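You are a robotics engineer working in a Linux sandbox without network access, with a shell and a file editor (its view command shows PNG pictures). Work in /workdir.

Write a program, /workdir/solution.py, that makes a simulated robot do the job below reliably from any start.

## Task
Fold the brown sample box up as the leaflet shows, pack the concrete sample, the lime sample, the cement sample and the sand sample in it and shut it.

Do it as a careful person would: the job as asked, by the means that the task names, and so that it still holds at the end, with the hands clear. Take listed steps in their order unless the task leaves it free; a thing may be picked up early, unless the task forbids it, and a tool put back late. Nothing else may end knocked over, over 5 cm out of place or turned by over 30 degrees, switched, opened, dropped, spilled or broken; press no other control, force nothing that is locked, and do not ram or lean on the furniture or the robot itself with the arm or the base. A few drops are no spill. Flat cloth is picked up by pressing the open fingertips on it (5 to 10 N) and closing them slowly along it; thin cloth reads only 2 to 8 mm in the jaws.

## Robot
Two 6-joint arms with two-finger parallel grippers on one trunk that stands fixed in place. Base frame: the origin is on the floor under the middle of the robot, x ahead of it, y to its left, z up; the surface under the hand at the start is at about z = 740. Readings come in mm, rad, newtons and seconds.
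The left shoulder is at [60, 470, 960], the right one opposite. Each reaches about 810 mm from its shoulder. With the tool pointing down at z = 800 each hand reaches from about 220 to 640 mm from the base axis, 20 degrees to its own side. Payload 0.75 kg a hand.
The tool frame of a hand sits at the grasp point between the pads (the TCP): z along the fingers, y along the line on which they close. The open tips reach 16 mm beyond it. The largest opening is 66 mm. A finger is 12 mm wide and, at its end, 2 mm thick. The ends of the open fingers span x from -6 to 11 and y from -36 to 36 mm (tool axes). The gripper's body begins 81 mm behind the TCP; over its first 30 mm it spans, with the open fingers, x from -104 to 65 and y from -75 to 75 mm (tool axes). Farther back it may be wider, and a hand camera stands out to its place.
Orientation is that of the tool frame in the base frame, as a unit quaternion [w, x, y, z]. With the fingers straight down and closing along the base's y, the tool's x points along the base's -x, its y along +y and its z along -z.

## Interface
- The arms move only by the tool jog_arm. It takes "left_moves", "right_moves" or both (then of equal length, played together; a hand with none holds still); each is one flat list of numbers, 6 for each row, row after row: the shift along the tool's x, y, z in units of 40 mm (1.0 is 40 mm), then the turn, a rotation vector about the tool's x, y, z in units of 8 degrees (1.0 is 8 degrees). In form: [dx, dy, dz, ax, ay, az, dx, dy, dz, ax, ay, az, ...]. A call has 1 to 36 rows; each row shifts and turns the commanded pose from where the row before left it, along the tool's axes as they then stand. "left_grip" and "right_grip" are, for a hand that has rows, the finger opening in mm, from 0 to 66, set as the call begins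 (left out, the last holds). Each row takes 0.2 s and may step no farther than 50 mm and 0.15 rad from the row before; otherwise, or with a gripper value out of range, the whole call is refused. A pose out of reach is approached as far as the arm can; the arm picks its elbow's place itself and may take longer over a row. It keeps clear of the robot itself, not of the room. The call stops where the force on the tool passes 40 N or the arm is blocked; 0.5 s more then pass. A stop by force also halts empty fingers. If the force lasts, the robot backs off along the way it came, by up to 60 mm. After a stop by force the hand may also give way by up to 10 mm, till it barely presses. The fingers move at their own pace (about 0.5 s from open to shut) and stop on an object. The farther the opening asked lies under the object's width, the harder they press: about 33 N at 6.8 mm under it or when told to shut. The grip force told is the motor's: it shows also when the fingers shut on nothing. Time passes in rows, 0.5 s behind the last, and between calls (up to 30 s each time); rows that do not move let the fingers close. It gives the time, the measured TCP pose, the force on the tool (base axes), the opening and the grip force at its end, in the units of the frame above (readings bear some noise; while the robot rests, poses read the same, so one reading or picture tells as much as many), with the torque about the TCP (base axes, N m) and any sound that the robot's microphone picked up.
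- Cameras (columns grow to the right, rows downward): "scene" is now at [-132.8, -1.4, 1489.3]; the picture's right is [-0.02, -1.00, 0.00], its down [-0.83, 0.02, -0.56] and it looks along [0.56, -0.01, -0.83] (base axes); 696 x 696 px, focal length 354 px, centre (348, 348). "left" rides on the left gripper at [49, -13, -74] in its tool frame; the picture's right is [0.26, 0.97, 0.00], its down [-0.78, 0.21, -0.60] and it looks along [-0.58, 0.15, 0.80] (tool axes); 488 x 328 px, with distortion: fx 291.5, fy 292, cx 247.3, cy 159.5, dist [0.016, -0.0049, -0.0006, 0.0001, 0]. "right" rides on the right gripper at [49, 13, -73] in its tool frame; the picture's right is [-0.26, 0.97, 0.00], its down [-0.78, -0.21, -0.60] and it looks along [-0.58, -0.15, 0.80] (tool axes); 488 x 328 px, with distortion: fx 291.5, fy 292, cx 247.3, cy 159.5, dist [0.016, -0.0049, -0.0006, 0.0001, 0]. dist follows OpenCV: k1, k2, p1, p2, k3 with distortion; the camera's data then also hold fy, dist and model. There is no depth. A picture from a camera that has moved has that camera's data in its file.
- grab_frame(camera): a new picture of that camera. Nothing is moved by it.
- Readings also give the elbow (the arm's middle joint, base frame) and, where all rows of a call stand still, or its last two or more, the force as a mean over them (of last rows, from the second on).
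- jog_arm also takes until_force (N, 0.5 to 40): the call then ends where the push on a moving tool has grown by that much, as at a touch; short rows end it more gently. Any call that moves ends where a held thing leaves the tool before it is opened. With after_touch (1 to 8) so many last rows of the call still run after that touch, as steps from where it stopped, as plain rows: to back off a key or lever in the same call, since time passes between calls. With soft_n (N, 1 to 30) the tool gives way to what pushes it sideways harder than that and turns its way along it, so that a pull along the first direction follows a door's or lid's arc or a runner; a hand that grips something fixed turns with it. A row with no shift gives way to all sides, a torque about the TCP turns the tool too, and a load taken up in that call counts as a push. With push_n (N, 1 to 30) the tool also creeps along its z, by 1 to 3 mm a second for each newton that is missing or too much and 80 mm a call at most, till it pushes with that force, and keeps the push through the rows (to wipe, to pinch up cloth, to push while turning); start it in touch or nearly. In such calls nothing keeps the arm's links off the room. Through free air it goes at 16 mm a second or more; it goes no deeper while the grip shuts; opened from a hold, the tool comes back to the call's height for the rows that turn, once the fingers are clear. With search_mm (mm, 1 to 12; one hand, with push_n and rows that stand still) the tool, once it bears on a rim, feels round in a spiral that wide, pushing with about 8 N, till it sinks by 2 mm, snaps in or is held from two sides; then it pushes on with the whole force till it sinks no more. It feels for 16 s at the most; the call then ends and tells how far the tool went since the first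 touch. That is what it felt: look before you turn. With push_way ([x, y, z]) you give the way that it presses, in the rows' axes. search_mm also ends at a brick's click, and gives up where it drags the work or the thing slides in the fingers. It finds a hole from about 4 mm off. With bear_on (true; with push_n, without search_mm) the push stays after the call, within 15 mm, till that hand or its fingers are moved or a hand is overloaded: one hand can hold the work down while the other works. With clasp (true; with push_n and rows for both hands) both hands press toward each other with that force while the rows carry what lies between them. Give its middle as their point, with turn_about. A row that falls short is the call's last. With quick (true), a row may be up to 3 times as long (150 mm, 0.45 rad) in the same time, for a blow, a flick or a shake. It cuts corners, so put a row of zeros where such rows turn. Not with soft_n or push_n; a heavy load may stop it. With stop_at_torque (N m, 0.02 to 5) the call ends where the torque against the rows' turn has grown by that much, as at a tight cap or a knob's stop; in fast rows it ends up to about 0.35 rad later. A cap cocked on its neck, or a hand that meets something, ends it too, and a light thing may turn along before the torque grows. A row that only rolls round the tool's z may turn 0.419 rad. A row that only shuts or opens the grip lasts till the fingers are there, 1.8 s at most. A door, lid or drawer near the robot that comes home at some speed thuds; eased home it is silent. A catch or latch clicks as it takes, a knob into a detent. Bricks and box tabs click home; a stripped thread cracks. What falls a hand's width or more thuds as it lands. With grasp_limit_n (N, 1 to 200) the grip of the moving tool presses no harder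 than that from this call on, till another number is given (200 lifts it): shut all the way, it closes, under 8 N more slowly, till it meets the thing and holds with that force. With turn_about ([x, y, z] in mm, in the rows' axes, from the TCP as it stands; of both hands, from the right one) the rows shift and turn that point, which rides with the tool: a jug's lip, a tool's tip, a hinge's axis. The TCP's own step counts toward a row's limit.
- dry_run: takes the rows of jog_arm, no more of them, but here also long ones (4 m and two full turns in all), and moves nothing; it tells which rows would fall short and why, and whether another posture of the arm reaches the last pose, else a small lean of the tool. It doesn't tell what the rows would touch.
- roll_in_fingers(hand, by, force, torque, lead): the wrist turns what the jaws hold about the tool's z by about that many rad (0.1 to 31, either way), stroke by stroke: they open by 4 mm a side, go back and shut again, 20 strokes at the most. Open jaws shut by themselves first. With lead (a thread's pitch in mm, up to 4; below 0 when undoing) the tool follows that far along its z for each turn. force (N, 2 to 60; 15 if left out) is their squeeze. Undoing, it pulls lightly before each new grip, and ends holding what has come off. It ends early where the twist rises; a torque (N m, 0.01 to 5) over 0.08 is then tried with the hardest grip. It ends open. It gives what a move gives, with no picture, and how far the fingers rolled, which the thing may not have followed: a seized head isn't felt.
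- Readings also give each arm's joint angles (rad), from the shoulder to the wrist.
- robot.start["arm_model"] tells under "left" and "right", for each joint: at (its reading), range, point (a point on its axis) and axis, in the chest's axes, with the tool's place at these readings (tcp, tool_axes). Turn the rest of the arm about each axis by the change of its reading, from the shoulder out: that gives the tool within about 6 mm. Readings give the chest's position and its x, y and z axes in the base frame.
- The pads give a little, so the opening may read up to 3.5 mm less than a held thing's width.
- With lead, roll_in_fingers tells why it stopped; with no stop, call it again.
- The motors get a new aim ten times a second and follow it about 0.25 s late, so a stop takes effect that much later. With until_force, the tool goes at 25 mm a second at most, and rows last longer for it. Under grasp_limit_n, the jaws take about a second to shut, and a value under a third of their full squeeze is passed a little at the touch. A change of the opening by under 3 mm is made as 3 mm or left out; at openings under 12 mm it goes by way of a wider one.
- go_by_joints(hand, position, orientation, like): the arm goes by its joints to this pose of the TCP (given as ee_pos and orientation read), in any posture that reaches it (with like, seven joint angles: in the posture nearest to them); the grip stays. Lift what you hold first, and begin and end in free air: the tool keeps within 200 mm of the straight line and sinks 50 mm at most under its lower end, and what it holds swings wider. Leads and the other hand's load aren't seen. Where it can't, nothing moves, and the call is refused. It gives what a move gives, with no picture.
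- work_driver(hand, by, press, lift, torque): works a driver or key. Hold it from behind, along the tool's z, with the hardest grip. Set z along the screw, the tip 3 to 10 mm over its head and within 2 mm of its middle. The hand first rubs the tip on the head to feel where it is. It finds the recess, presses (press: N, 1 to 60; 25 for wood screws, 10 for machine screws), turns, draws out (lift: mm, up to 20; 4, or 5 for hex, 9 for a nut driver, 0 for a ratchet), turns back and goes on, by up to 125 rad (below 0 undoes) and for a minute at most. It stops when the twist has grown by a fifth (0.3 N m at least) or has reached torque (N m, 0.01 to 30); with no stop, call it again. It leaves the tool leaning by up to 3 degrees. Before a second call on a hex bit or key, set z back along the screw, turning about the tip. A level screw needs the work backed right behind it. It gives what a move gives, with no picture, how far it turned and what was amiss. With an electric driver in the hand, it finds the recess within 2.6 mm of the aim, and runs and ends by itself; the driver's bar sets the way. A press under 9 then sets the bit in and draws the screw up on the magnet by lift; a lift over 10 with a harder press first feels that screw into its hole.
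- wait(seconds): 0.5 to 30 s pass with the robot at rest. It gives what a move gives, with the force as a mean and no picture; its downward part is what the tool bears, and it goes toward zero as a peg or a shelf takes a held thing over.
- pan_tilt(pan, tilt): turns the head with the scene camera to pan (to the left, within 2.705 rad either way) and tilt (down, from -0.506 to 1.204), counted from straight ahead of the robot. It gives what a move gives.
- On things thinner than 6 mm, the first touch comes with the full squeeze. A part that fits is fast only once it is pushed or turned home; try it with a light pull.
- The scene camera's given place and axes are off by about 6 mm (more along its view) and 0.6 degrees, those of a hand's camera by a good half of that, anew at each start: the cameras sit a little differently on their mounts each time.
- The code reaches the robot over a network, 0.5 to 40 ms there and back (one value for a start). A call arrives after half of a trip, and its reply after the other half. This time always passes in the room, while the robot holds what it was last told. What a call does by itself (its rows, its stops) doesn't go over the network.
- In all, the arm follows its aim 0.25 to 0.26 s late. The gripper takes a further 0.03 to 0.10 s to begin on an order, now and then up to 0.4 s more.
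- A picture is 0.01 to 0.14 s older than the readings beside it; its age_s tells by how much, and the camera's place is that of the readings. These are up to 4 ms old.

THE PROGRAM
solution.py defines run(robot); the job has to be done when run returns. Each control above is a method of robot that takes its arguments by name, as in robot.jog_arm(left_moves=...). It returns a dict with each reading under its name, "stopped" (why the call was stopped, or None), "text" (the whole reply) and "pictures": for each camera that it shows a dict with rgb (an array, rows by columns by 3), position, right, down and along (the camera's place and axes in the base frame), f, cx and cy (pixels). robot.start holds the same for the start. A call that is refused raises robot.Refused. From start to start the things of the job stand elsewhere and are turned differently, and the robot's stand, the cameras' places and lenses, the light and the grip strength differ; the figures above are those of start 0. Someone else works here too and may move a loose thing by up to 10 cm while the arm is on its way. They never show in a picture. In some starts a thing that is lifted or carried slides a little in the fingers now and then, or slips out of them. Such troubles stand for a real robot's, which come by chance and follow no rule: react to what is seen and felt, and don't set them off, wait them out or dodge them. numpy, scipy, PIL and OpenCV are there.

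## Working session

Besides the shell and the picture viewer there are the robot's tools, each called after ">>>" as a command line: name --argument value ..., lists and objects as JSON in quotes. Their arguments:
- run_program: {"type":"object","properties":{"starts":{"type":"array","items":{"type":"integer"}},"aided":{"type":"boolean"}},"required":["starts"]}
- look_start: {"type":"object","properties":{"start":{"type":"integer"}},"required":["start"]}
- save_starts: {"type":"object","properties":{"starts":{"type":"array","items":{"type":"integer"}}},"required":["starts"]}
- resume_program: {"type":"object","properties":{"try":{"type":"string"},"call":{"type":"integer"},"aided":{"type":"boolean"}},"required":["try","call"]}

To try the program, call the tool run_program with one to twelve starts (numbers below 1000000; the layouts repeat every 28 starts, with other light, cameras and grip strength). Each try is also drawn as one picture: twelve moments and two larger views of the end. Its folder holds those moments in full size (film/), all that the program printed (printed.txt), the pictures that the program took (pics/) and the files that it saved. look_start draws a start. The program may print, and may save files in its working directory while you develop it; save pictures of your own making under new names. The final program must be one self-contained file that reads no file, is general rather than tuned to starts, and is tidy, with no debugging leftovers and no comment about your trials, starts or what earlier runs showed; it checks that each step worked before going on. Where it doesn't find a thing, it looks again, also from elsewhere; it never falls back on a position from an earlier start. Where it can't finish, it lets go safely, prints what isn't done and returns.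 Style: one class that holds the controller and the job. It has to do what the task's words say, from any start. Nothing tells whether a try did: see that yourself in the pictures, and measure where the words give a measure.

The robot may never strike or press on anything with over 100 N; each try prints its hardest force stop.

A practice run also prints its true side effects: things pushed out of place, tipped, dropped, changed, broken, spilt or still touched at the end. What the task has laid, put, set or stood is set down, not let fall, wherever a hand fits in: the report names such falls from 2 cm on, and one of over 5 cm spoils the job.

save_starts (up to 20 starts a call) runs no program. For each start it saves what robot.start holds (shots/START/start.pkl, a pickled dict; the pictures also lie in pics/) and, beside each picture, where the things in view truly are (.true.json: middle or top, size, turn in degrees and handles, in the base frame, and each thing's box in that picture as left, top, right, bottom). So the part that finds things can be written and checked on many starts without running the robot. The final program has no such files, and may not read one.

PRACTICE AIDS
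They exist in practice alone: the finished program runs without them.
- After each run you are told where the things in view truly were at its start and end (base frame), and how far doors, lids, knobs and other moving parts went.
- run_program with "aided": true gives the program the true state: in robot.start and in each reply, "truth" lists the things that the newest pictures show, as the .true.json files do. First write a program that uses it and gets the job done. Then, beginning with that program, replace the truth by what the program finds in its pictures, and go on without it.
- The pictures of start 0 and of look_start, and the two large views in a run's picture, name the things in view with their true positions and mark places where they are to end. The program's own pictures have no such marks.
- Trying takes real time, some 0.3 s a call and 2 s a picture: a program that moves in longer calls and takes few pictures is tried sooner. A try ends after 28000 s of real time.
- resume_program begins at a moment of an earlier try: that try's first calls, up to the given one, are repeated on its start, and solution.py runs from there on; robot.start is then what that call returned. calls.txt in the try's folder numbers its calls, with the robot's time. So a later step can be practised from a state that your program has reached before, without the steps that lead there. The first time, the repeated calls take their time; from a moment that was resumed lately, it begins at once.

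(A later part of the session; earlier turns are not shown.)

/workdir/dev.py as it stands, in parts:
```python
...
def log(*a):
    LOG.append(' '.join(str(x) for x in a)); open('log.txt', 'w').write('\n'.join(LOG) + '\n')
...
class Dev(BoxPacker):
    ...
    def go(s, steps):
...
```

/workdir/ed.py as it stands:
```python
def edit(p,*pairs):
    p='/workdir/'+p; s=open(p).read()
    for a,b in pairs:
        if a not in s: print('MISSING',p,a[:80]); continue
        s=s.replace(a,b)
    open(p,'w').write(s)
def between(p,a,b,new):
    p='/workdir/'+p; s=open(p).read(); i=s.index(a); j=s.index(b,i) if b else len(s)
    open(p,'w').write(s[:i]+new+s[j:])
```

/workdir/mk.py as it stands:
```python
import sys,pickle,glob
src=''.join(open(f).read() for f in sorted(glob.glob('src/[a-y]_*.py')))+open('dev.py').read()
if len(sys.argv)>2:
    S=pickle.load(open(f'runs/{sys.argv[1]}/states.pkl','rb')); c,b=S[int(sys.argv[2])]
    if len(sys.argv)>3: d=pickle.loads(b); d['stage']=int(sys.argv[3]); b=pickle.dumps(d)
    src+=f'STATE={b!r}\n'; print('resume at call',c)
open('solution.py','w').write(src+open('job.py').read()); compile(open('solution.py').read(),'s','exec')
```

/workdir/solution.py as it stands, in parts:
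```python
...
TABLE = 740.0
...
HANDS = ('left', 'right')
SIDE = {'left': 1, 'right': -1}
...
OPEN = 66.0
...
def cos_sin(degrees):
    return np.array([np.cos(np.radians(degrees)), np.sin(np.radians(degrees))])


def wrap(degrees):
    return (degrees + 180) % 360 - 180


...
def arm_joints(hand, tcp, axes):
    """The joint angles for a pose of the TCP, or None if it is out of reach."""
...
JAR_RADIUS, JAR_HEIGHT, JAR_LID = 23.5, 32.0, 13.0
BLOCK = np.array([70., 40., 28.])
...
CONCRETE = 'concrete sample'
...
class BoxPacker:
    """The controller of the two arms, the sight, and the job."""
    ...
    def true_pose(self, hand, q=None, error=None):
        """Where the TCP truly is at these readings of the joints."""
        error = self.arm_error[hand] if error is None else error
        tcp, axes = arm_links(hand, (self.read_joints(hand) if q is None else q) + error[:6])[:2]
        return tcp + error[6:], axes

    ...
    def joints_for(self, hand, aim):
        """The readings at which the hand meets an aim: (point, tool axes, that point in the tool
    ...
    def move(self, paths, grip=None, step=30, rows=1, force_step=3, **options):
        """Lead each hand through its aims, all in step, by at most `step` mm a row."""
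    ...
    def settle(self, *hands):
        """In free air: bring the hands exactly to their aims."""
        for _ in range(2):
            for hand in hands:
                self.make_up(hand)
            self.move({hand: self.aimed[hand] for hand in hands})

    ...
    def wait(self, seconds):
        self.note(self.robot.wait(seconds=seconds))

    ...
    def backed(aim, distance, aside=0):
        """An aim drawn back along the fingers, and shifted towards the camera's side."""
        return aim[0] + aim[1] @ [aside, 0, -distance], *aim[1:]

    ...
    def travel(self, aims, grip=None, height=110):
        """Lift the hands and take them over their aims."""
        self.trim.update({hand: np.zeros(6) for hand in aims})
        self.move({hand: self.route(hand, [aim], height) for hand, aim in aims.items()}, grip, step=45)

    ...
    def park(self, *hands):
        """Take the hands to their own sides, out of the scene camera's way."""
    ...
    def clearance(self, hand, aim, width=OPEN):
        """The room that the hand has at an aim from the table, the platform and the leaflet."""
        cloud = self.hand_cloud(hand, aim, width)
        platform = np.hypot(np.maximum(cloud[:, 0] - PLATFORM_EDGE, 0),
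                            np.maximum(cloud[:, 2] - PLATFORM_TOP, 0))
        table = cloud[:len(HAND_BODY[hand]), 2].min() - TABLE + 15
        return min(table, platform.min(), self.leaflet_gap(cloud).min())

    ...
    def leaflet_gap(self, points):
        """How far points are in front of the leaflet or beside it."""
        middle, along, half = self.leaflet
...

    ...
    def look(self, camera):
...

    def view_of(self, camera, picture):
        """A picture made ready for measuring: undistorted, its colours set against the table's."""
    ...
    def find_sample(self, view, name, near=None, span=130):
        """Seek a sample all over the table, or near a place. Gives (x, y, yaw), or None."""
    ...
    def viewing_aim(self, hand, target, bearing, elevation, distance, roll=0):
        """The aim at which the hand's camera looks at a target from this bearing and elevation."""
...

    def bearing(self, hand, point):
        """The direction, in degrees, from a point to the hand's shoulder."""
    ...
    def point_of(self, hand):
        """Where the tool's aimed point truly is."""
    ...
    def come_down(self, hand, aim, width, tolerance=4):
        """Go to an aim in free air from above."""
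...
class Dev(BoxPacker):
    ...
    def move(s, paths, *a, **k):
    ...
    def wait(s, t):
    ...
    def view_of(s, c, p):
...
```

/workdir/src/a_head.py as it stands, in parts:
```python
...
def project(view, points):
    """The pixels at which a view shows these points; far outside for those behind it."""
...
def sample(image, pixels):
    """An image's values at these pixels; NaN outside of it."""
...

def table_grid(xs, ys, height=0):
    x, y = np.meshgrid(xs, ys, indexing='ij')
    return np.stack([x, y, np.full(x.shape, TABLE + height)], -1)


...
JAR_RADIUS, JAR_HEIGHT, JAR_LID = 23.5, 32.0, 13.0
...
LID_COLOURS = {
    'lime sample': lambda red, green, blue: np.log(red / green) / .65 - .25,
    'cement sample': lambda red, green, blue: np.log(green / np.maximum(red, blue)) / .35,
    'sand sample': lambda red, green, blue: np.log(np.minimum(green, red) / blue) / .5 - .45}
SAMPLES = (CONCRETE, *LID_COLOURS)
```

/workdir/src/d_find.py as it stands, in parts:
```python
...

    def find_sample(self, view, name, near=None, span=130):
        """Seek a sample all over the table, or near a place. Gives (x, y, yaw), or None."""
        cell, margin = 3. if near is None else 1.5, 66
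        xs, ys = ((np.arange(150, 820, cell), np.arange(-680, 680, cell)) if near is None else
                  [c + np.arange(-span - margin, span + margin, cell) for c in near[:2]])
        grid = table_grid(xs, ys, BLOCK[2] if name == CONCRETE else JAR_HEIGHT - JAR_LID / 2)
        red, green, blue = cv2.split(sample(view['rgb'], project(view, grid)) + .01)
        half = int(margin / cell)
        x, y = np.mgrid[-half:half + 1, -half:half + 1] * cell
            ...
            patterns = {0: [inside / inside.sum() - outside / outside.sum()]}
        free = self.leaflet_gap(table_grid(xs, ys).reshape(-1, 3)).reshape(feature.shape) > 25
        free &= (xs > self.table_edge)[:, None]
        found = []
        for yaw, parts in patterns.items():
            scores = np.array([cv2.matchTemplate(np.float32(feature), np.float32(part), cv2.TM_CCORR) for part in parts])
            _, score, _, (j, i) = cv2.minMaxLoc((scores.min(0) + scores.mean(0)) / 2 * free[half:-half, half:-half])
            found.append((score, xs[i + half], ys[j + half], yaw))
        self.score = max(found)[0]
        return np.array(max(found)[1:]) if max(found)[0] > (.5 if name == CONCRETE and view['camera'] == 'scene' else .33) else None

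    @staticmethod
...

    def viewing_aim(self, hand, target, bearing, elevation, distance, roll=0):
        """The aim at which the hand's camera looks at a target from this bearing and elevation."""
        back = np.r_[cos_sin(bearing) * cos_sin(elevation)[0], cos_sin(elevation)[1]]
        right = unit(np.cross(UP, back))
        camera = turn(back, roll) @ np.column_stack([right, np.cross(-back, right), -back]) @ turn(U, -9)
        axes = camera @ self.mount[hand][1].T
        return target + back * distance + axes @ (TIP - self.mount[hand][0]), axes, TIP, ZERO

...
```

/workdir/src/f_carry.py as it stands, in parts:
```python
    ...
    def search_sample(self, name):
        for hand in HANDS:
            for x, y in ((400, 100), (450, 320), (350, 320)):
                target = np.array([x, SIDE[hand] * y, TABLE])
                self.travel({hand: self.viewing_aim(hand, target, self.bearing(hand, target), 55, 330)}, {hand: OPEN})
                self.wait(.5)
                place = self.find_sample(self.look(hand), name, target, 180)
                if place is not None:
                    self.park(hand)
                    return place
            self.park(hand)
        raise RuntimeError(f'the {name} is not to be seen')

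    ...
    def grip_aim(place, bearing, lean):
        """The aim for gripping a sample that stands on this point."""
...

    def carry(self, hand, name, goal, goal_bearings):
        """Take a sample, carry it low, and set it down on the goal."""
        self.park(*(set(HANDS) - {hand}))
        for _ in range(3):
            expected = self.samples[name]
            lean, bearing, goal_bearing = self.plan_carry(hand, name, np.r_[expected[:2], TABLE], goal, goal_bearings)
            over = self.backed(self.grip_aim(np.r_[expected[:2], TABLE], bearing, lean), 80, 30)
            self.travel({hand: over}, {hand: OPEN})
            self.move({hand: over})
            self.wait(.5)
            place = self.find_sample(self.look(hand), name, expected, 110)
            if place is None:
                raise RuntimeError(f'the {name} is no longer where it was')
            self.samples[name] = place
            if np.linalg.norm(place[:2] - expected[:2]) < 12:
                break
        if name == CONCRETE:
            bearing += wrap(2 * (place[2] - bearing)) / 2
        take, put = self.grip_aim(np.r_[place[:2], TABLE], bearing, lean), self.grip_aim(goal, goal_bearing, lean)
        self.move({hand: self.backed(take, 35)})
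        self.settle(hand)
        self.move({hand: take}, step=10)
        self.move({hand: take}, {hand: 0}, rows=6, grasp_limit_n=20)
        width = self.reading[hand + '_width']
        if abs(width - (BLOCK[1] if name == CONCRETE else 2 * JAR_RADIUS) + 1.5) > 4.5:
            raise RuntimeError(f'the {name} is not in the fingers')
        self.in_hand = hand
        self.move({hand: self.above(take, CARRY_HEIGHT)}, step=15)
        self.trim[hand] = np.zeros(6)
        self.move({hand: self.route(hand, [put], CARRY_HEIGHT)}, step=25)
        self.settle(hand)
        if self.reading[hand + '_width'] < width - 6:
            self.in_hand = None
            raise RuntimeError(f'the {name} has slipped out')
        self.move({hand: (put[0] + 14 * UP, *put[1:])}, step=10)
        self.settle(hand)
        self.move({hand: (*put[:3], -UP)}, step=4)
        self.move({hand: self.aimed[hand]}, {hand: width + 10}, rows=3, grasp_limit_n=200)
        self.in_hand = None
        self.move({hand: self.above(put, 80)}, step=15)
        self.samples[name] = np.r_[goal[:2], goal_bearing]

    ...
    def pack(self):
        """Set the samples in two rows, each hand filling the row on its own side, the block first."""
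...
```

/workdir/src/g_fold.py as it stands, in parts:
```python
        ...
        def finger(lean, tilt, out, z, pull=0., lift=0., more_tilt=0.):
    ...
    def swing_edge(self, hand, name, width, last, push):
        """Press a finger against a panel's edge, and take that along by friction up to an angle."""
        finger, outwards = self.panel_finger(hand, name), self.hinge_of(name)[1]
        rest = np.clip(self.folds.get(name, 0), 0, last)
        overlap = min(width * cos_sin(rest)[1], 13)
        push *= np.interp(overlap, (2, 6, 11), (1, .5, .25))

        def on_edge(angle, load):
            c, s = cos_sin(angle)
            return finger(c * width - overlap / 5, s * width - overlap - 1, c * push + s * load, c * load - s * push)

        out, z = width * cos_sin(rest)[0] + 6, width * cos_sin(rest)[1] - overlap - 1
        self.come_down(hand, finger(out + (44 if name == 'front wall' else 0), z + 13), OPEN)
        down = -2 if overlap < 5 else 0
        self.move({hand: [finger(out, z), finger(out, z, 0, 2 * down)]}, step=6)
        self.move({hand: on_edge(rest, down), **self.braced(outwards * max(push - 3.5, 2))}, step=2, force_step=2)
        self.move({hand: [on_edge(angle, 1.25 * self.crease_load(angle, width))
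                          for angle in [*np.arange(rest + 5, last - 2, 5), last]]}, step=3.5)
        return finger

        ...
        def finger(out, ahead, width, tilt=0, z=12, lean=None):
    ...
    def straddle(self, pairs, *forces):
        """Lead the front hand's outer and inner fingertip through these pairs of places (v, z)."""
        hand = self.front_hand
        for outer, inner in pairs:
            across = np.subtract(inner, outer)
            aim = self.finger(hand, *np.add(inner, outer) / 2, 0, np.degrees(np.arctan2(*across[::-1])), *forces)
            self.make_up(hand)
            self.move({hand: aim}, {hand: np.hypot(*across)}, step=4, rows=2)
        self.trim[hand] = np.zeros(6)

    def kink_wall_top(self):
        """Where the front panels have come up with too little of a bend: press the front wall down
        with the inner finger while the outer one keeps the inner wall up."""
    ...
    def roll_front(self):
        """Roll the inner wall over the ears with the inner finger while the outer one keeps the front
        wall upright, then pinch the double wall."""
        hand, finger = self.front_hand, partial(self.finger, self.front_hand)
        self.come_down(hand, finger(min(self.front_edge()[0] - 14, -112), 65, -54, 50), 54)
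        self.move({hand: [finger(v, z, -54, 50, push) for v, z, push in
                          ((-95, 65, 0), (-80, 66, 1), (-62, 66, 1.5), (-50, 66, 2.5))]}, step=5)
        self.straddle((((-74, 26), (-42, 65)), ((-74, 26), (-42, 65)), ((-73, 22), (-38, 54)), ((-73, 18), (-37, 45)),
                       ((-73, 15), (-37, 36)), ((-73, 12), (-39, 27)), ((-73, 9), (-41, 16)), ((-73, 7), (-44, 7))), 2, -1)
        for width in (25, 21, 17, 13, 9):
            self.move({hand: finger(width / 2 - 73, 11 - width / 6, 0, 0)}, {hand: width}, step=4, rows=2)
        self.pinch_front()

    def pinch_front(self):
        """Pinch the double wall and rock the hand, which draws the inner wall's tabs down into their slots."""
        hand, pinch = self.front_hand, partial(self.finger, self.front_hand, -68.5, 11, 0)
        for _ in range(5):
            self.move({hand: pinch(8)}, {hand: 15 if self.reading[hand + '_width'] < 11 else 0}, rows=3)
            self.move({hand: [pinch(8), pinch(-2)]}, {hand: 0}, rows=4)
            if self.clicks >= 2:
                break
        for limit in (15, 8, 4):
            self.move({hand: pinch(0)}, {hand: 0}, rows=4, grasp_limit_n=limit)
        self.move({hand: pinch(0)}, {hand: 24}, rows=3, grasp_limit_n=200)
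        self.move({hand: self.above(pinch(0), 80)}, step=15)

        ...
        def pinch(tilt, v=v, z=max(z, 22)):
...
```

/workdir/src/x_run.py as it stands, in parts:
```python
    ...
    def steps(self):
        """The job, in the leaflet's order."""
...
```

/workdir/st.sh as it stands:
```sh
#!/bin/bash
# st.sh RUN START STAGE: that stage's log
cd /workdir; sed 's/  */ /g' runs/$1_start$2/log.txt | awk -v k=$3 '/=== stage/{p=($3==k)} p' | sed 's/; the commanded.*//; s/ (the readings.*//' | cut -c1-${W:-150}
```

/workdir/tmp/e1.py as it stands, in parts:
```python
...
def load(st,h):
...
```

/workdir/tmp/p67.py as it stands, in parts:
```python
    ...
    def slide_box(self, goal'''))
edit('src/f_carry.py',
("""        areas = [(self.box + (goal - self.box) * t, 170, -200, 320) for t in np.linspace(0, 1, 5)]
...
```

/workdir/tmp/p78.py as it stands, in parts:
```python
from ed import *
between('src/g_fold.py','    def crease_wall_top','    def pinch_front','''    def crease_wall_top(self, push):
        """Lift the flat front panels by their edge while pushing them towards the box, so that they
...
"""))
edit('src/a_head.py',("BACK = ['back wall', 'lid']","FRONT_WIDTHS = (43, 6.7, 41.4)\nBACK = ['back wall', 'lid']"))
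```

View /workdir/tmp/m.png

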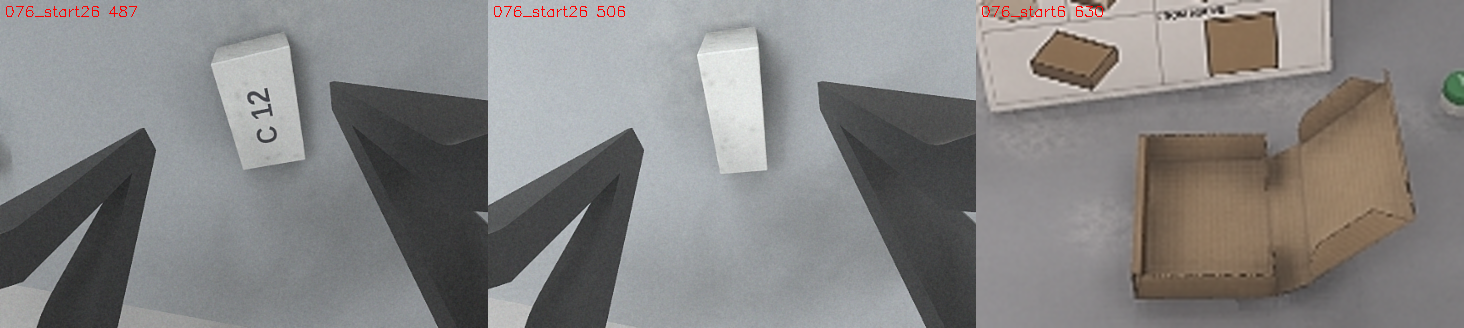

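```bash
cd /workdir && cat runs/076_start26/printed.txt | tail -30 | cut -c1-400; sed -n 484,495p runs/076_start26/calls.txt | cut -c1-200; cat > tmp/t4.py <<'E'
"""offline: find_sample on saved hand pictures: RUN:call name"""
import pickle,cv2,numpy as np,sys,time
G={}; exec(open('/workdir/solution.py').read(),G); globals().update({k:v for k,v in G.items() if not k.startswith('__')})
for a in sys.argv[1:]:
    run,n=a.split(':'); n=int(n)
    S=pickle.load(open(f'runs/{run}/states.pkl','rb')); P=pickle.load(open(f'runs/{run}/pics.pkl','rb'))
    st=max(k for k in S if S[k][0]<=n); s=BoxPacker.__new__(BoxPacker); s.__dict__.update(pickle.loads(S[st][1]))
    p=[p for p in P if p[3]>=n and p[0]!='scene'][0]; s.reading=p[2]; v=s.view_of(p[0],p[1]); t=p[6][CONCRETE]
    print(a,p[3],s.samples[CONCRETE],s.find_sample(v,CONCRETE,s.samples[CONCRETE],110),s.score,t['centre'],t['yaw'])
    cv2.imwrite('tmp/m.png',p[1]['rgb'][...,::-1])
E
python3 tmp/t4.py 076_start26:487 076_start6:616
```

```text
484 900.2 s jog_arm
485 900.9 s jog_arm
486 901.9 s wait
487 901.9 s grab_frame
488 903.1 s jog_arm
489 903.8 s jog_arm
490 904.5 s jog_arm
491 905.8 s jog_arm
492 909.5 s jog_arm
493 910.7 s jog_arm
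494 912.8 s jog_arm
495 915.9 s jog_arm
076_start26:487 487 [ 519. -323.  124.] [ 518.5 -322.   124. ] 1.217706322669983 [516.0, -322.0, 754.0] 123.0
076_start6:616 635 [ 312.  -465.5   44. ] None 0.20428483188152313 [312.0, -466.0, 754.0] 45.0
```

View /workdir/tmp/m.png

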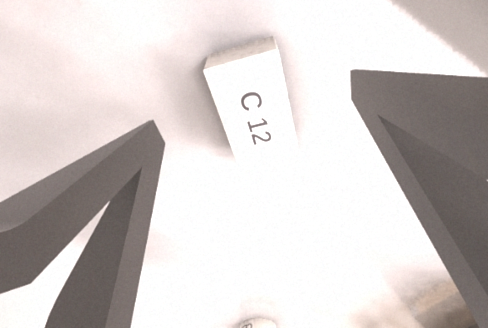

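```bash
cd /workdir && cat > tmp/t5.py <<'E'
import pickle,cv2,numpy as np,sys,time
G={}; exec(open('/workdir/solution.py').read(),G); globals().update({k:v for k,v in G.items() if not k.startswith('__')})
S=pickle.load(open(f'runs/076_start26/states.pkl','rb')); s=BoxPacker.__new__(BoxPacker); s.__dict__.update(pickle.loads(S[7][1]))
for hand in HANDS:
  for x, y in ((400, 100), (450, 320), (350, 320)):
    target = np.array([x, SIDE[hand] * y, TABLE])
    for el,d in ((55,330),(55,280),(48,300)):
        a=s.viewing_aim(hand, target, s.bearing(hand, target), el, d)
        print(hand,x,y,el,d,a[0],s.joints_for(hand,a) is not None,arm_joints(hand,a[0]-a[1]@a[2],a[1]), round(s.clearance(hand,a)))
E
python3 tmp/t5.py | head -9; ls runs | sed 's/_start.*//' | sort -u | tail -12 | tr '\n' ' '; ls -d runs/*_start6 runs/*_start12
```

```text
left 400 100 55 330 [310.8 196.3 926.4] False [-0.8 -0.2  2.7  3.1  0.5  0.3] 58
left 400 100 55 280 [330.2 175.2 885.4] False [-0.8  0.1  2.6  3.1  0.7  0.3] 39
left 400 100 48 300 [309.7 197.5 886.7] False [-0.8  0.1  2.8  3.1  1.   0.3] 14
left 450 320 55 330 [327.3 366.6 926.4] False [-0.4 -0.6  3.   3.1  0.4  0.3] 46
left 450 320 55 280 [354.1 356.4 885.4] False [-0.4 -0.1  2.9  3.1  0.8  0.3] 23
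left 450 320 48 300 [325.7 367.2 886.7] False [-0.4  0.   3.1  3.1  1.2  0.3] 0
left 350 320 55 330 [233.2 379.9 926.4] False [-0.6 -1.5  3.1  0.3  0.5  3.1] 43
left 350 320 55 280 [258.6 366.7 885.4] False [-0.5 -0.6  3.2  3.1  0.6  0.3] 2
left 350 320 48 300 [231.7 380.6 886.7] False [2.7 0.5 3.3 0.1 0.5 0.2] 0
065 066 067 068 069 070 071 072 073 074 075 076 runs/070_start12
runs/070_start6
runs/076_start6
```

```bash
cd /workdir && cat > tmp/p79.py <<'E'
from ed import *
edit('src/g_fold.py',
("""        overlap = min(width * cos_sin(rest)[1], 13)
        push *= np.interp(overlap, (2, 6, 11), (1, .5, .25))
""","""        overlap = min(width * cos_sin(rest)[1], 13)
        push *= np.interp(overlap, (2, 6, 11), (1, .5, .25))
        # The front wall's bent top overhangs: there the finger starts farther out and keeps off the table.
        ahead, low, down = (50, 2, 0) if name == 'front wall' else (6, -1, -2 * (overlap < 5))
"""),
("""finger(c * width - overlap / 5, s * width - overlap - 1, c""","""finger(c * width - overlap / 5, s * width - overlap + low, c"""),
("""        out, z = width * cos_sin(rest)[0] + 6, width * cos_sin(rest)[1] - overlap - 1
        self.come_down(hand, finger(out + (44 if name == 'front wall' else 0), z + 13), OPEN)
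        down = -2 if overlap < 5 else 0
        self.move({hand: [finger(out, z), finger(out, z, 0, 2 * down)]}, step=6)
""","""        out, z = width * cos_sin(rest) + [0, low - overlap]
        self.come_down(hand, finger(out + ahead, z + 12 - low), OPEN)
        self.move({hand: [finger(out + 6, z), finger(out + 6, z, 0, 2 * down)]}, step=6)
"""),
("""-112), 65, -54, 50), 54)""","""-112), 63, -52, 52), 52)"""),
("""finger(v, z, -54, 50, push) for v, z, push in
                          ((-95, 65, 0), (-80, 66, 1), (-62, 66, 1.5), (-50, 66, 2.5))]}, step=5)
        self.straddle((((-74, 26), (-42, 65)), ((-74, 26), (-42, 65)), ((-73, 22), (-38, 54)),""",
"""finger(v, z, -52, 52, push) for v, z, push in
                          ((-95, 63, 0), (-80, 63, 1), (-66, 62, 1.5), (-55, 61, 2.5))]}, step=5)
        self.straddle((((-76, 22), (-47, 62)), ((-74, 24), (-43, 62)), ((-73, 22), (-38, 54)),"""),
("""step=4, rows=2)
        self.pinch_front()
""","""step=4, rows=2)
        if self.reading[hand + '_width'] > 24:
            raise RuntimeError('the inner wall has not rolled in')
        self.pinch_front()
"""),
("""self.move({hand: pinch(0)}, {hand: 24}, rows=3, grasp_limit_n=200)""",
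 """self.move({hand: pinch(0)}, {hand: self.reading[hand + '_width'] + 15}, rows=3, grasp_limit_n=200)"""),
)
edit('src/f_carry.py',
("""            for x, y in ((400, 100), (450, 320), (350, 320)):
                target = np.array([x, SIDE[hand] * y, TABLE])
                self.travel({hand: self.viewing_aim(hand, target, self.bearing(hand, target), 55, 330)}, {hand: OPEN})
""","""            for x, y in ((400, 420), (520, 280), (400, 80)):
                target = np.array([x, SIDE[hand] * y, TABLE])
                self.travel({hand: self.backed(self.grip_aim(target, self.bearing(hand, target), 0), 170, 110)}, {hand: OPEN})
"""),
("""    def carry(self, hand, name, goal, goal_bearings):
        \"\"\"Take a sample, carry it low, and set it down on the goal.\"\"\"
        self.park(*(set(HANDS) - {hand}))
        for _ in range(3):
""","""    def reach_for(self, hand, name, goal, goal_bearings):
        \"\"\"Bring the open hand right over a sample, also if that is moved meanwhile. Gives the aims for
        taking it and for setting it down.\"\"\"
        for _ in range(4):
"""),
("""bearing, lean), 80, 30)
            self.travel({hand: over}, {hand: OPEN})
            self.move({hand: over})
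            self.wait(.5)
""","""bearing, lean), 48)
            self.travel({hand: over}, {hand: OPEN})
            self.move({hand: over})
            self.settle(hand)
"""),
("""            if np.linalg.norm(place[:2] - expected[:2]) < 12:
                break
        if name == CONCRETE:
            bearing += wrap(2 * (place[2] - bearing)) / 2
        take, put = self.grip_aim(np.r_[place[:2], TABLE], bearing, lean), self.grip_aim(goal, goal_bearing, lean)
        self.move({hand: self.backed(take, 35)})
        self.settle(hand)
        self.move({hand: take}, step=10)
        self.move({hand: take}, {hand: 0}, rows=6, grasp_limit_n=20)
        width = self.reading[hand + '_width']
        if abs(width - (BLOCK[1] if name == CONCRETE else 2 * JAR_RADIUS) + 1.5) > 4.5:
""","""            twist = wrap(2 * (place[2] - bearing)) / 2 * (name == CONCRETE)
            if np.linalg.norm(place[:2] - expected[:2]) < 8 and abs(twist) < 10:
                return self.grip_aim(np.r_[place[:2], TABLE], bearing + twist, lean), self.grip_aim(goal, goal_bearing, lean)
        raise RuntimeError(f'the {name} does not stay in its place')

    def carry(self, hand, name, goal, goal_bearings):
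        \"\"\"Take a sample, carry it low, and set it down on the goal.\"\"\"
        self.park(*(set(HANDS) - {hand}))
        take, put = self.reach_for(hand, name, goal, goal_bearings)
        self.move({hand: [self.backed(take, 32), take]}, step=10)
        if self.point_of(hand)[2] > take[0][2] + 9:
            raise RuntimeError(f'a finger has come down on the {name}')
        self.move({hand: take}, {hand: 0}, rows=6, grasp_limit_n=20)
        width = self.reading[hand + '_width']
        if abs(width + 1.5 - (BLOCK[1:] if name == CONCRETE else np.array([2 * JAR_RADIUS]))).min() > 4.5:
"""),
("""        self.samples[name] = np.r_[goal[:2], goal_bearing]""","""        self.samples[name] = np.r_[goal[:2], np.degrees(np.arctan2(*put[1][1::-1, 0]))]"""),
)
edit('src/d_find.py',
("""        self.score = max(found)[0]
        return np.array(max(found)[1:]) if max(found)[0] > (.5 if name == CONCRETE and view['camera'] == 'scene' else .33) else None
""","""        score, *place = max(found)
        self.score = score
        if view['camera'] == 'scene':
            least = .5 if name == CONCRETE else .33
        else:
            # A faint match is enough to confirm a sample right where it is expected.
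            least = .1 if np.hypot(*(place - near)[:2]) < 8 else .33
        return np.array(place) if score > least else None
"""),
("""    def find_sample(self, view, name, near=None, span=130):""","""    def find_sample(self, view, name, near=None, span=0):"""),
)
edit('src/f_carry.py',("self.find_sample(self.look(hand), name, target, 180)","self.find_sample(self.look(hand), name, target, 170)"))
E
PYTHONPATH=. python3 tmp/p79.py && python3 mk.py && python3 tmp/t4.py 076_start26:487 076_start6:616 076_start6:640 076_start6:655; cat > tmp/t5.py <<'E'
import pickle,cv2,numpy as np,sys,time
G={}; exec(open('/workdir/solution.py').read(),G); globals().update({k:v for k,v in G.items() if not k.startswith('__')})
S=pickle.load(open(f'runs/076_start26/states.pkl','rb')); s=BoxPacker.__new__(BoxPacker); s.__dict__.update(pickle.loads(S[7][1]))
for hand in HANDS:
  for x, y in ((400, 420), (520, 280), (400, 80)):
        target = np.array([x, SIDE[hand] * y, TABLE])
        a=s.backed(s.grip_aim(target, s.bearing(hand, target), 0), 170, 110)
        print(hand,x,y,a[0],s.joints_for(hand,a), round(s.clearance(hand,a)))
E
python3 tmp/t5.py
```

```text
076_start26:487 487 [ 519. -323.  124.] [ 518.5 -322.   124. ] 1.217706322669983 [516.0, -322.0, 754.0] 123.0
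076_start6:616 635 [ 312.  -465.5   44. ] None 0.20428483188152313 [312.0, -466.0, 754.0] 45.0
076_start6:640 645 [ 312.  -465.5   44. ] None 0.18857799470424652 [312.0, -466.0, 754.0] 45.0
076_start6:655 655 [ 312.  -465.5   44. ] None 0.2046915590763092 [312.0, -466.0, 754.0] 45.0
left 400 420 [291.2 436.  929. ] [-0.2 -0.3  2.3  0.   1.1 -0. ] 138
left 520 280 [418.3 322.  929. ] [-0.4  0.2  1.8  0.   1.2 -0. ] 242
left 400 80 [327.7 162.9 929. ] [-0.9  0.2  1.7  0.   1.2 -0. ] 152
right 400 420 [ 291.2 -436.   929. ] [ 0.1 -0.3  2.3  0.   1.2  0. ] 138
right 520 280 [ 418.3 -322.   929. ] [0.4 0.2 1.8 0.  1.2 0. ] 242
right 400 80 [ 327.7 -162.9  929. ] [0.8 0.2 1.7 0.  1.2 0. ] 152
```

```bash
cd /workdir && cat > job.py <<'E'
def run(robot):
    s=Dev(robot); s.split=(); s.tries=2
    s.go([f for _,f in s.steps()][:11])
E
python3 mk.py 076_start6 10
```

```text
resume at call 614
```

>>> resume_program --try "076_start6" --call 614 --aided true

```text
start 6: the program ran to its end; ended at 1185 s after 36 calls; force stops 0; side effects: none; picture: runs/077_start6/film.png
truly, at the start (base frame, mm): brown sample box middle [363.0, -75.0, 741.0], turned 172.0 degrees; concrete sample middle [312.0, -466.0, 754.0], turned 45.0 degrees; brown sample box inside top [362.0, -76.0, 743.0], turned 172.0 degrees; lime sample middle [289.0, 154.0, 756.0], turned 85.0 degrees; cement sample middle [613.0, -212.0, 756.0], turned 24.0 degrees; sand sample middle [378.0, 198.0, 756.0], turned 100.0 degrees; brown sample box inner wall middle [382.0, 67.0, 741.0], turned to 0.0 degrees (shut 90.0, open 0.0); brown sample box wall top middle [379.0, 42.0, 741.0], turned to -0.0 degrees (shut 90.0, open 0.0); brown sample box front wall middle [375.0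, 18.0, 741.0], turned to -0.0 degrees (shut 90.0, open 0.0); brown sample box right front ear middle [264.0, 35.0, 741.0], turned to -0.0 degrees (shut 90.0, open 0.0); brown sample box left lid wing middle [440.0, -271.0, 741.0], turned to 0.0 degrees (shut 90.0, open 0.0); brown sample box left front ear middle [487.0, 4.0, 741.0], turned to -0.0 degrees (shut 90.0, open 0.0); brown sample box right side middle [250.0, -59.0, 741.0], turned to 0.0 degrees (shut 90.0, open 0.0); brown sample box lid flap middle [327.0, -337.0, 741.0], turned to 0.0 degrees (shut 90.0, open 0.0); brown sample box lid middle [338.0, -254.0, 741.0], turned to 0.0 degrees (shut 90.0, open 0.0); brown sample box left side middle [475.0, -90.0, 741.0], turned to 0.0 degrees (shut 90.0, open 0.0)
truly, at the end (base frame, mm): brown sample box middle [403.0, 7.0, 741.0], turned 180.0 degrees; concrete sample middle [312.0, -466.0, 754.0], turned 45.0 degrees; brown sample box inside top [403.0, 6.0, 743.0], turned 180.0 degrees; lime sample middle [361.0, 426.0, 756.0], turned 131.0 degrees; cement sample middle [580.0, -303.0, 756.0], turned 9.0 degrees; sand sample middle [297.0, 350.0, 756.0], turned 115.0 degrees; brown sample box lid flap middle [402.0, -178.0, 886.0], turned to 59.0 degrees (shut 90.0, open 0.0); brown sample box right lid wing middle [317.0, -130.0, 831.0], turned to 97.7 degrees (shut 90.0, open 0.0); brown sample box lid middle [402.0, -141.0, 818.0], turned to 14.6 degrees (shut 90.0, open 0.0); brown sample box left lid wing middle [488.0, -131.0, 831.0], turned to 93.3 degrees (shut 90.0, open 0.0)
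truly, parts that move: brown sample box inner wall turns from 90 (shut) to 0 (open) degrees: 0 at the start, 0 to 108.5 on the way, 89.5 at the end; brown sample box wall top turns from 90 (shut) to 0 (open) degrees: -0 at the start, -0 to 98.4 on the way, 89.5 at the end; brown sample box front wall turns from 90 (shut) to 0 (open) degrees: -0 at the start, -0.4 to 91.5 on the way, 89.3 at the end; brown sample box right front ear turns from 90 (shut) to 0 (open) degrees: -0 at the start, -6.7 to 149.2 on the way, 89.5 at the end; brown sample box left lid wing turns from 90 (shut) to 0 (open) degrees: 0 at the start, 0 to 165.9 on the way, 93.3 at the end; brown sample box left front ear turns from 90 (shut) to 0 (open) degrees: -0 at the start, -20.5 to 147.8 on the way, 89.5 at the end; brown sample box right side turns from 90 (shut) to 0 (open) degrees: 0 at the start, 0 to 137.6 on the way, 89.4 at the end; brown sample box lid flap turns from 90 (shut) to 0 (open) degrees: 0 at the start, 0 to 108.5 on the way, 59 at the end
```

```bash
cd /workdir && W=170 ./st.sh 077 6 10 | tail -12; python3 - <<'E'
import pickle,cv2,numpy as np
P=pickle.load(open('/workdir/runs/077_start6/pics.pkl','rb'))
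ims=[p[1]['rgb'][...,::-1] for p in P if p[0]=='right'][:1]
P=pickle.load(open('/workdir/runs/070_start12/pics.pkl','rb'))
print([(p[3],p[0]) for p in P if p[0]=='right'][8:])
ims+=[p[1]['rgb'][...,::-1] for p in P if p[0]=='right'][8:10]
cv2.imwrite('/workdir/tmp/m.png',np.hstack(ims))
E
```

```text
[1172] let_go r(84,476,127)e(5,1,-3) 
track ['scene'] 0.95 [400.6 6.9 178.9] 
track ['scene'] 1.00 [401.4 9. 179.5] back wall=35 lid=17 
track ['scene'] 0.99 [402. 9.1 179.9] back wall=30 lid=22 
track ['scene'] 1.00 [401. 8.9 179.2] back wall=39 lid=12 
track ['scene'] 1.00 [401. 9. 179.3] 
track ['scene'] 1.00 [400.9 8.9 179.3] 
[1178] reach_for r(90,476,63)e(7,0,-4) 
TROUBLE reach_for < carry < pack RuntimeError('the concrete sample is no longer where it was')
[1181] let_go r(88,478,63)e(6,1,-3) 
[1183] let_go r(87,476,127)e(5,-1,-3) 
GAVE UP the concrete sample is no longer where it was
[(278, 'right'), (292, 'right'), (295, 'right'), (309, 'right'), (427, 'right'), (452, 'right'), (473, 'right'), (498, 'right'), (519, 'right'), (535, 'right'), (583, 'right'), (628, 'right'), (737, 'right')]
```

View /workdir/tmp/m.png

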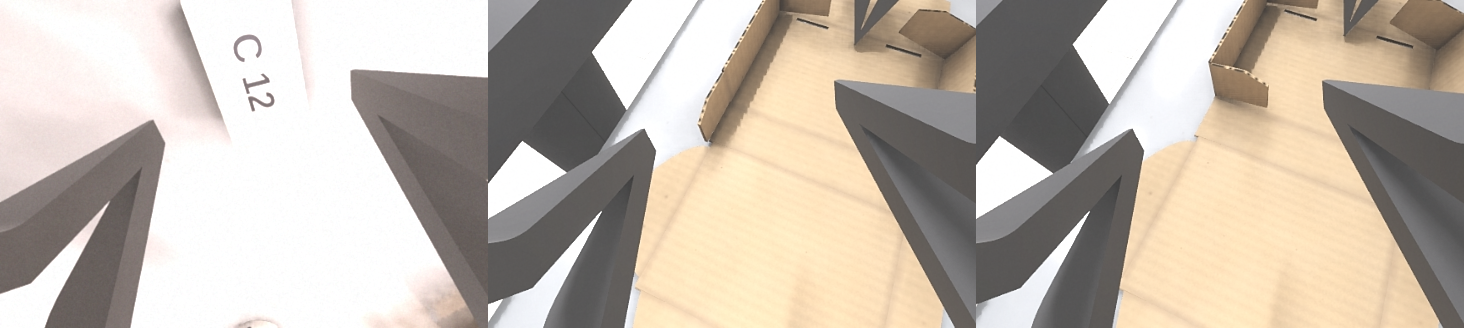

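```bash
cd /workdir && cat > tmp/p80.py <<'E'
from ed import *
between('src/d_find.py','    def find_sample(','    def viewing_aim(','''    def find_sample(self, view, name, near=None, span=0):
        """Seek a sample all over the table, or near a place. Gives (x, y, yaw), or None."""
        cell, margin = 3. if near is None else 1.5, 66
        xs, ys = ((np.arange(150, 820, cell), np.arange(-680, 680, cell)) if near is None else
                  [c + np.arange(-span - margin, span + margin, cell) for c in near[:2]])
        grid = table_grid(xs, ys, BLOCK[2] if name == CONCRETE else JAR_HEIGHT - JAR_LID / 2)
        colours = cv2.split(sample(view['rgb'], project(view, grid)) + .01)
        half = int(margin / cell)
        offsets = np.moveaxis(np.mgrid[-half:half + 1, -half:half + 1], 0, -1) * cell
        sight = grid[len(xs) // 2, len(ys) // 2] - view['eye']
        if name == CONCRETE:
            scores = self.block_scores(colours, offsets, sight, cell, view['camera'] in HANDS)
        else:
            scores = {0: self.jar_scores(LID_COLOURS[name](*colours), offsets, sight)}
        free = self.leaflet_gap(table_grid(xs, ys).reshape(-1, 3)).reshape(grid.shape[:2]) > 25
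        free &= (xs > self.table_edge)[:, None]
        found = []
        for yaw, score in scores.items():
            _, score, _, (j, i) = cv2.minMaxLoc(score * free[half:-half, half:-half])
            found.append((score, xs[i + half], ys[j + half], yaw))
        score, *place = max(found)
        self.score = score
        return np.array(place) if score > (.5 if name == CONCRETE else .33) else None

    @staticmethod
    def jar_scores(colour, offsets, sight):
        """How well each place of a map of a lid's colour fits the lid, with its skirt as it is seen."""
        skirt = sight[:2] / sight[2] * JAR_LID
        rim = np.min([np.linalg.norm(offsets - skirt * t, axis=2) for t in np.linspace(-.5, .5, 5)], 0) - JAR_RADIUS
        return contrast(np.clip(colour, 0, 1), (rim < 0) & (rim > -14), (rim >= 0) & (rim < 9))

    @staticmethod
    def block_scores(colours, offsets, sight, cell, close):
        """For each yaw, how well each place of a map of colours fits the block: its top is lighter than the
        table beyond its side faces, and from close by shows lettering, even where the light hides its edges."""
        red, green, blue = colours
        stroke = np.ones((int(9 / cell) | 1,) * 2)
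        plain = (green > .55) & (red < 1.3 * blue) & (red > .85 * blue) & (green < 1.25 * blue)
        light = np.uint8(np.clip(np.where(plain, green, np.median(np.r_[green[plain], 1])) * 128, 0, 255))
        light = np.where(plain, light / cv2.medianBlur(light, int(130 / cell) | 1), .9)
        light = 5 * np.clip(cv2.morphologyEx(light, cv2.MORPH_CLOSE, stroke), *((.8, 1.3) if close else (1, 1.2)))
        lettering = 6 * close * np.minimum(cv2.morphologyEx(np.nan_to_num(blue), cv2.MORPH_BLACKHAT, stroke), .4)
        foot, scores = sight[:2] * BLOCK[2] / (sight[2] - BLOCK[2]), {}
        for yaw in range(0, 180, 4 if cell < 2 else 12):
            ways = np.array([cos_sin(yaw + 90 * k) for k in range(4)])
            beyond = np.array([(offsets - foot * t) @ ways.T - BLOCK[[0, 1, 0, 1]] / 2 for t in np.linspace(0, 1, 5)])
            top, outline, edge = beyond[0].max(2), beyond.max(3).min(0), beyond[0].argmax(2)
            edges = [contrast(light, (top < 0) & (top > -9) & (edge == k), (outline >= 0) & (outline < 7) & (edge == k))
                     for k in range(4)]
            label = (abs(offsets @ ways[:2].T) < (19, 7)).all(2)
            scores[yaw] = (np.min(edges, 0) + np.mean(edges, 0)) / 2 + contrast(lettering, label, (top < 0) & ~label)
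        return scores

''')
edit('src/a_head.py',('''def table_grid(''','''def contrast(image, inside, outside):
    """At each place of an image: its mean under one mask less its mean under another."""
    weights = inside / inside.sum() - outside / max(outside.sum(), 1)
    return cv2.matchTemplate(np.float32(np.nan_to_num(image)), np.float32(weights), cv2.TM_CCORR)


def table_grid('''))
edit('src/f_carry.py',("bearing, lean), 48)","bearing, lean), 50, 25)"))
E
PYTHONPATH=. python3 tmp/p80.py && grep -n "def viewing_aim" src/d_find.py && python3 mk.py && cat > tmp/t6.py <<'E'
"""offline: find_sample on all hand pictures taken over samples in these runs"""
import pickle,cv2,numpy as np,sys,time,glob
G={}; exec(open('/workdir/solution.py').read(),G); globals().update({k:v for k,v in G.items() if not k.startswith('__')})
names=[n for n in SAMPLES if sys.argv[1]=='all' or sys.argv[1] in n]
for d in sorted(sum((glob.glob(f'runs/{r}*') for r in sys.argv[2:]),[])):
    S=pickle.load(open(f'{d}/states.pkl','rb')); P=pickle.load(open(f'{d}/pics.pkl','rb')); o=[]
    s=BoxPacker.__new__(BoxPacker); s.__dict__.update(pickle.loads(S[max(S)][1]))
    for p in P:
        if p[0]=='scene' or p[3]<=S.get(1,[0])[0]: continue
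        s.reading=p[2]; tcp=s.true_pose(p[0])[0]
        for n in names:
            t=p[6].get(n)
            if not t or np.linalg.norm(tcp-t['centre'])>115: continue
            v=s.view_of(p[0],p[1]); f=s.find_sample(v,n,np.r_[t['centre'][:2],0],110)
            o.append(f"{p[3]}{n[:2]}:{s.score:.2f}"+('None' if f is None else f"({f[0]-t['centre'][0]:.0f},{f[1]-t['centre'][1]:.0f}"+(f",{wrap(2*(f[2]-t['yaw']))/2:.0f})" if n==CONCRETE else ')')))
    print(d[5:],*o)
E
time python3 tmp/t6.py concrete 076 077 070_start12 070_start6
```

```text
74:    def viewing_aim(self, hand, target, bearing, elevation, distance, roll=0):
070_start12 583co:2.12(6,1,-1)
070_start6
076_start15 86co:1.70(-5,6,0) 658co:1.97(-2,6,0)
076_start16 690co:2.15(-2,-0,1)
076_start18
076_start19 431co:0.25None 602co:2.07(-0,2,1)
076_start20 85co:1.94(4,-2,-1) 491co:1.58(4,-2,0) 616co:1.79(2,-0,0)
076_start22 502co:0.33None 612co:1.92(-0,-2,-1)
076_start24 630co:2.09(1,1,2)
076_start25 589co:1.80(1,2,1)
076_start26 487co:1.97(2,-0,1) 506co:0.56(12,24,-4)
076_start27 634co:2.12(4,1,-1)
076_start6 635co:0.65(-2,2,-1) 645co:0.63(-2,2,-1) 655co:0.67(-2,2,-1)
076_start9 87co:2.15(-0,4,1) 725co:2.10(-0,4,2)
077_start6 636co:0.64(-2,2,-1) 647co:0.67(7,-26,-1)
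real	0m6.832s
user	0m5.658s
sys	0m1.291s
```

```bash
cd /workdir && cat > tmp/p81.py <<'E'
from ed import *
edit('src/d_find.py',
("""        lettering = 6 * close * np.minimum(cv2.morphologyEx(np.nan_to_num(blue), cv2.MORPH_BLACKHAT, stroke), .4)
""","""        ground = cv2.morphologyEx(np.nan_to_num(blue), cv2.MORPH_CLOSE, stroke)
        lettering = 6 * close * np.minimum(ground - blue, .4) * (cv2.erode(ground, stroke, iterations=3) > .7)
"""))
E
PYTHONPATH=. python3 tmp/p81.py && python3 mk.py && python3 tmp/t6.py concrete 076 077 070_start12 070_start6; python3 tmp/show2.py 077_start6:636 077_start6:647
```

```text
070_start12 583co:2.12(6,1,-1)
070_start6
076_start15 86co:1.72(-5,6,0) 658co:1.94(-2,6,0)
076_start16 690co:2.04(-2,-0,1)
076_start18
076_start19 431co:0.24None 602co:2.02(-0,2,1)
076_start20 85co:1.84(4,-2,-1) 491co:1.21(4,-2,0) 616co:1.79(2,-0,0)
076_start22 502co:0.33None 612co:1.59(-0,-2,-1)
076_start24 630co:2.09(1,1,2)
076_start25 589co:1.54(1,2,1)
076_start26 487co:1.97(2,-0,1) 506co:0.61(12,22,-4)
076_start27 634co:2.05(4,1,-1)
076_start6 635co:0.65(-2,2,-1) 645co:0.63(-2,2,-1) 655co:0.67(-2,2,-1)
076_start9 87co:2.15(-0,4,1) 725co:2.10(-0,4,2)
077_start6 636co:0.54(18,-16,-1) 647co:0.58(18,-16,-1)
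```

View /workdir/tmp/m.png

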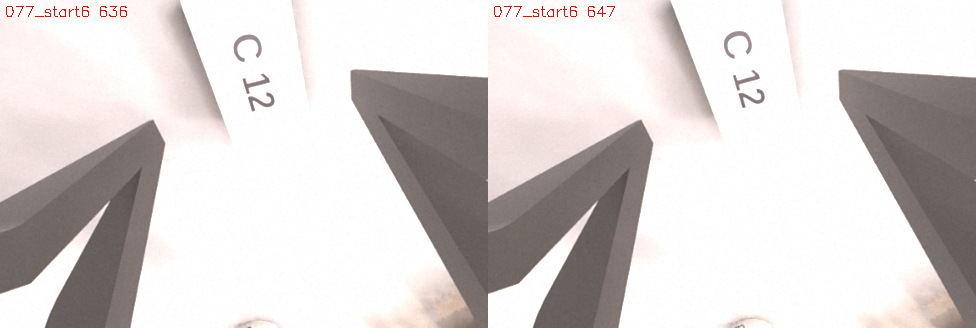

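```bash
cd /workdir && cat > tmp/p82.py <<'E'
from ed import *
edit('src/d_find.py',
("""        ground = cv2.morphologyEx(np.nan_to_num(blue), cv2.MORPH_CLOSE, stroke)
        lettering = 6 * close * np.minimum(ground - blue, .4) * (cv2.erode(ground, stroke, iterations=3) > .7)
""","""        ground = cv2.morphologyEx(np.nan_to_num(blue, nan=1), cv2.MORPH_CLOSE, stroke)
        lettering = 12 * close * np.clip(ground - blue - .12, 0, .25) * (cv2.erode(ground, stroke, iterations=2) > .7)
"""))
E
PYTHONPATH=. python3 tmp/p82.py && python3 mk.py && python3 tmp/t6.py concrete 076 077 070_start12; python3 tmp/t6.py all 076_start6 076_start9 070_start12 076_start15
```

```text
070_start12 583co:2.18(6,1,-1)
076_start15 86co:1.84(-5,6,0) 658co:2.08(-2,4,0)
076_start16 690co:2.20(-2,-0,1)
076_start18
076_start19 431co:0.24None 602co:2.17(-0,2,1)
076_start20 85co:1.98(4,-2,-1) 491co:1.64(4,-2,0) 616co:1.80(2,-0,0)
076_start22 502co:0.31None 612co:1.94(-0,-2,-1)
076_start24 630co:2.19(1,1,2)
076_start25 589co:1.91(1,2,1)
076_start26 487co:2.10(1,-0,1) 506co:0.62(6,-6,-8)
076_start27 634co:2.18(4,1,-1)
076_start6 635co:0.65(-2,2,-1) 645co:0.61(-2,2,-1) 655co:0.68(-2,2,-1)
076_start9 87co:2.24(-0,4,1) 725co:2.18(-0,4,2)
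077_start6 636co:0.66(-2,2,-1) 647co:0.66(-2,2,-1)
070_start12 66li:0.85(7,-2) 101sa:0.83(8,-2) 583co:2.18(6,1,-1) 606li:0.83(8,-2) 628ce:0.90(7,1) 650sa:0.89(10,-0)
076_start15 67ce:0.91(-2,6) 86co:1.84(-5,6,0) 512ce:0.90(-2,7) 658co:2.08(-2,4,0) 680li:0.81(-4,1) 702ce:0.91(-2,2) 724sa:0.90(-4,1)
076_start6 66sa:0.92(-0,-0) 85li:0.87(1,-0) 126ce:0.81(-4,-0) 635co:0.65(-2,2,-1) 645co:0.61(-2,2,-1) 655co:0.68(-2,2,-1)
076_start9 67sa:0.92(-0,-2) 87co:2.24(-0,4,1) 106ce:0.88(1,2) 725co:2.18(-0,4,2) 747li:0.85(-0,1) 770ce:0.89(1,4) 792sa:0.92(-0,1)
```

```bash
cd /workdir && cat > job.py <<'E'
def run(robot):
    s=Dev(robot); s.split=(); s.tries=2
    def f():
        for n in ('cement sample','lime sample'): log('search',n,s.search_sample(n),s.T[n]['centre'])
        s.pack()
    s.go([None]*10+[f])
E
python3 mk.py 076_start6 10
```

```text
resume at call 614
```

>>> resume_program --try "076_start6" --call 614 --aided true

```text
start 6: the program ran to its end; ended at 1315 s after 115 calls; force stops 0; side effects: none; picture: runs/078_start6/film.png
truly, at the start (base frame, mm): brown sample box middle [363.0, -75.0, 741.0], turned 172.0 degrees; concrete sample middle [312.0, -466.0, 754.0], turned 45.0 degrees; brown sample box inside top [362.0, -76.0, 743.0], turned 172.0 degrees; lime sample middle [289.0, 154.0, 756.0], turned 85.0 degrees; cement sample middle [613.0, -212.0, 756.0], turned 24.0 degrees; sand sample middle [378.0, 198.0, 756.0], turned 100.0 degrees; brown sample box inner wall middle [382.0, 67.0, 741.0], turned to 0.0 degrees (shut 90.0, open 0.0); brown sample box wall top middle [379.0, 42.0, 741.0], turned to -0.0 degrees (shut 90.0, open 0.0); brown sample box front wall middle [375.0, 18.0, 741.0], turned to -0.0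 degrees (shut 90.0, open 0.0); brown sample box right front ear middle [264.0, 35.0, 741.0], turned to -0.0 degrees (shut 90.0, open 0.0); brown sample box left lid wing middle [440.0, -271.0, 741.0], turned to 0.0 degrees (shut 90.0, open 0.0); brown sample box left front ear middle [487.0, 4.0, 741.0], turned to -0.0 degrees (shut 90.0, open 0.0); brown sample box right side middle [250.0, -59.0, 741.0], turned to 0.0 degrees (shut 90.0, open 0.0); brown sample box lid flap middle [327.0, -337.0, 741.0], turned to 0.0 degrees (shut 90.0, open 0.0); brown sample box lid middle [338.0, -254.0, 741.0], turned to 0.0 degrees (shut 90.0, open 0.0); brown sample box left side middle [475.0, -90.0, 741.0], turned to 0.0 degrees (shut 90.0, open 0.0)
truly, at the end (base frame, mm): brown sample box middle [401.0, 5.0, 741.0], turned 180.0 degrees; concrete sample middle [362.0, -23.0, 757.0], turned -1.0 degrees; brown sample box inside top [401.0, 3.0, 743.0], turned 180.0 degrees; lime sample middle [361.0, 25.0, 759.0], turned 55.0 degrees; cement sample middle [437.0, -30.0, 759.0], turned -38.0 degrees; sand sample middle [439.0, 25.0, 759.0], turned 9.0 degrees; brown sample box lid flap middle [400.0, -180.0, 886.0], turned to 59.0 degrees (shut 90.0, open 0.0); brown sample box right lid wing middle [316.0, -133.0, 831.0], turned to 97.7 degrees (shut 90.0, open 0.0); brown sample box lid middle [400.0, -144.0, 818.0], turned to 14.5 degrees (shut 90.0, open 0.0); brown sample box left lid wing middle [487.0, -134.0, 831.0], turned to 93.3 degrees (shut 90.0, open 0.0)
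truly, parts that move: brown sample box inner wall turns from 90 (shut) to 0 (open) degrees: 0 at the start, 0 to 90.2 on the way, 89.6 at the end; brown sample box wall top turns from 90 (shut) to 0 (open) degrees: -0 at the start, -0 to 90.5 on the way, 89.4 at the end; brown sample box front wall turns from 90 (shut) to 0 (open) degrees: -0 at the start, -0 to 89.3 on the way, 89.3 at the end; brown sample box right front ear turns from 90 (shut) to 0 (open) degrees: -0 at the start, -0 to 89.5 on the way, 89.5 at the end; brown sample box left lid wing turns from 90 (shut) to 0 (open) degrees: 0 at the start, 0 to 93.3 on the way, 93.3 at the end; brown sample box left front ear turns from 90 (shut) to 0 (open) degrees: -0 at the start, -0 to -0 on the way, -0 at the end; brown sample box right side turns from 90 (shut) to 0 (open) degrees: 0 at the start, 0 to 89.4 on the way, 89.4 at the end; brown sample box lid flap turns from 90 (shut) to 0 (open) degrees: 0 at the start, 0 to 59 on the way, 59 at the end
```

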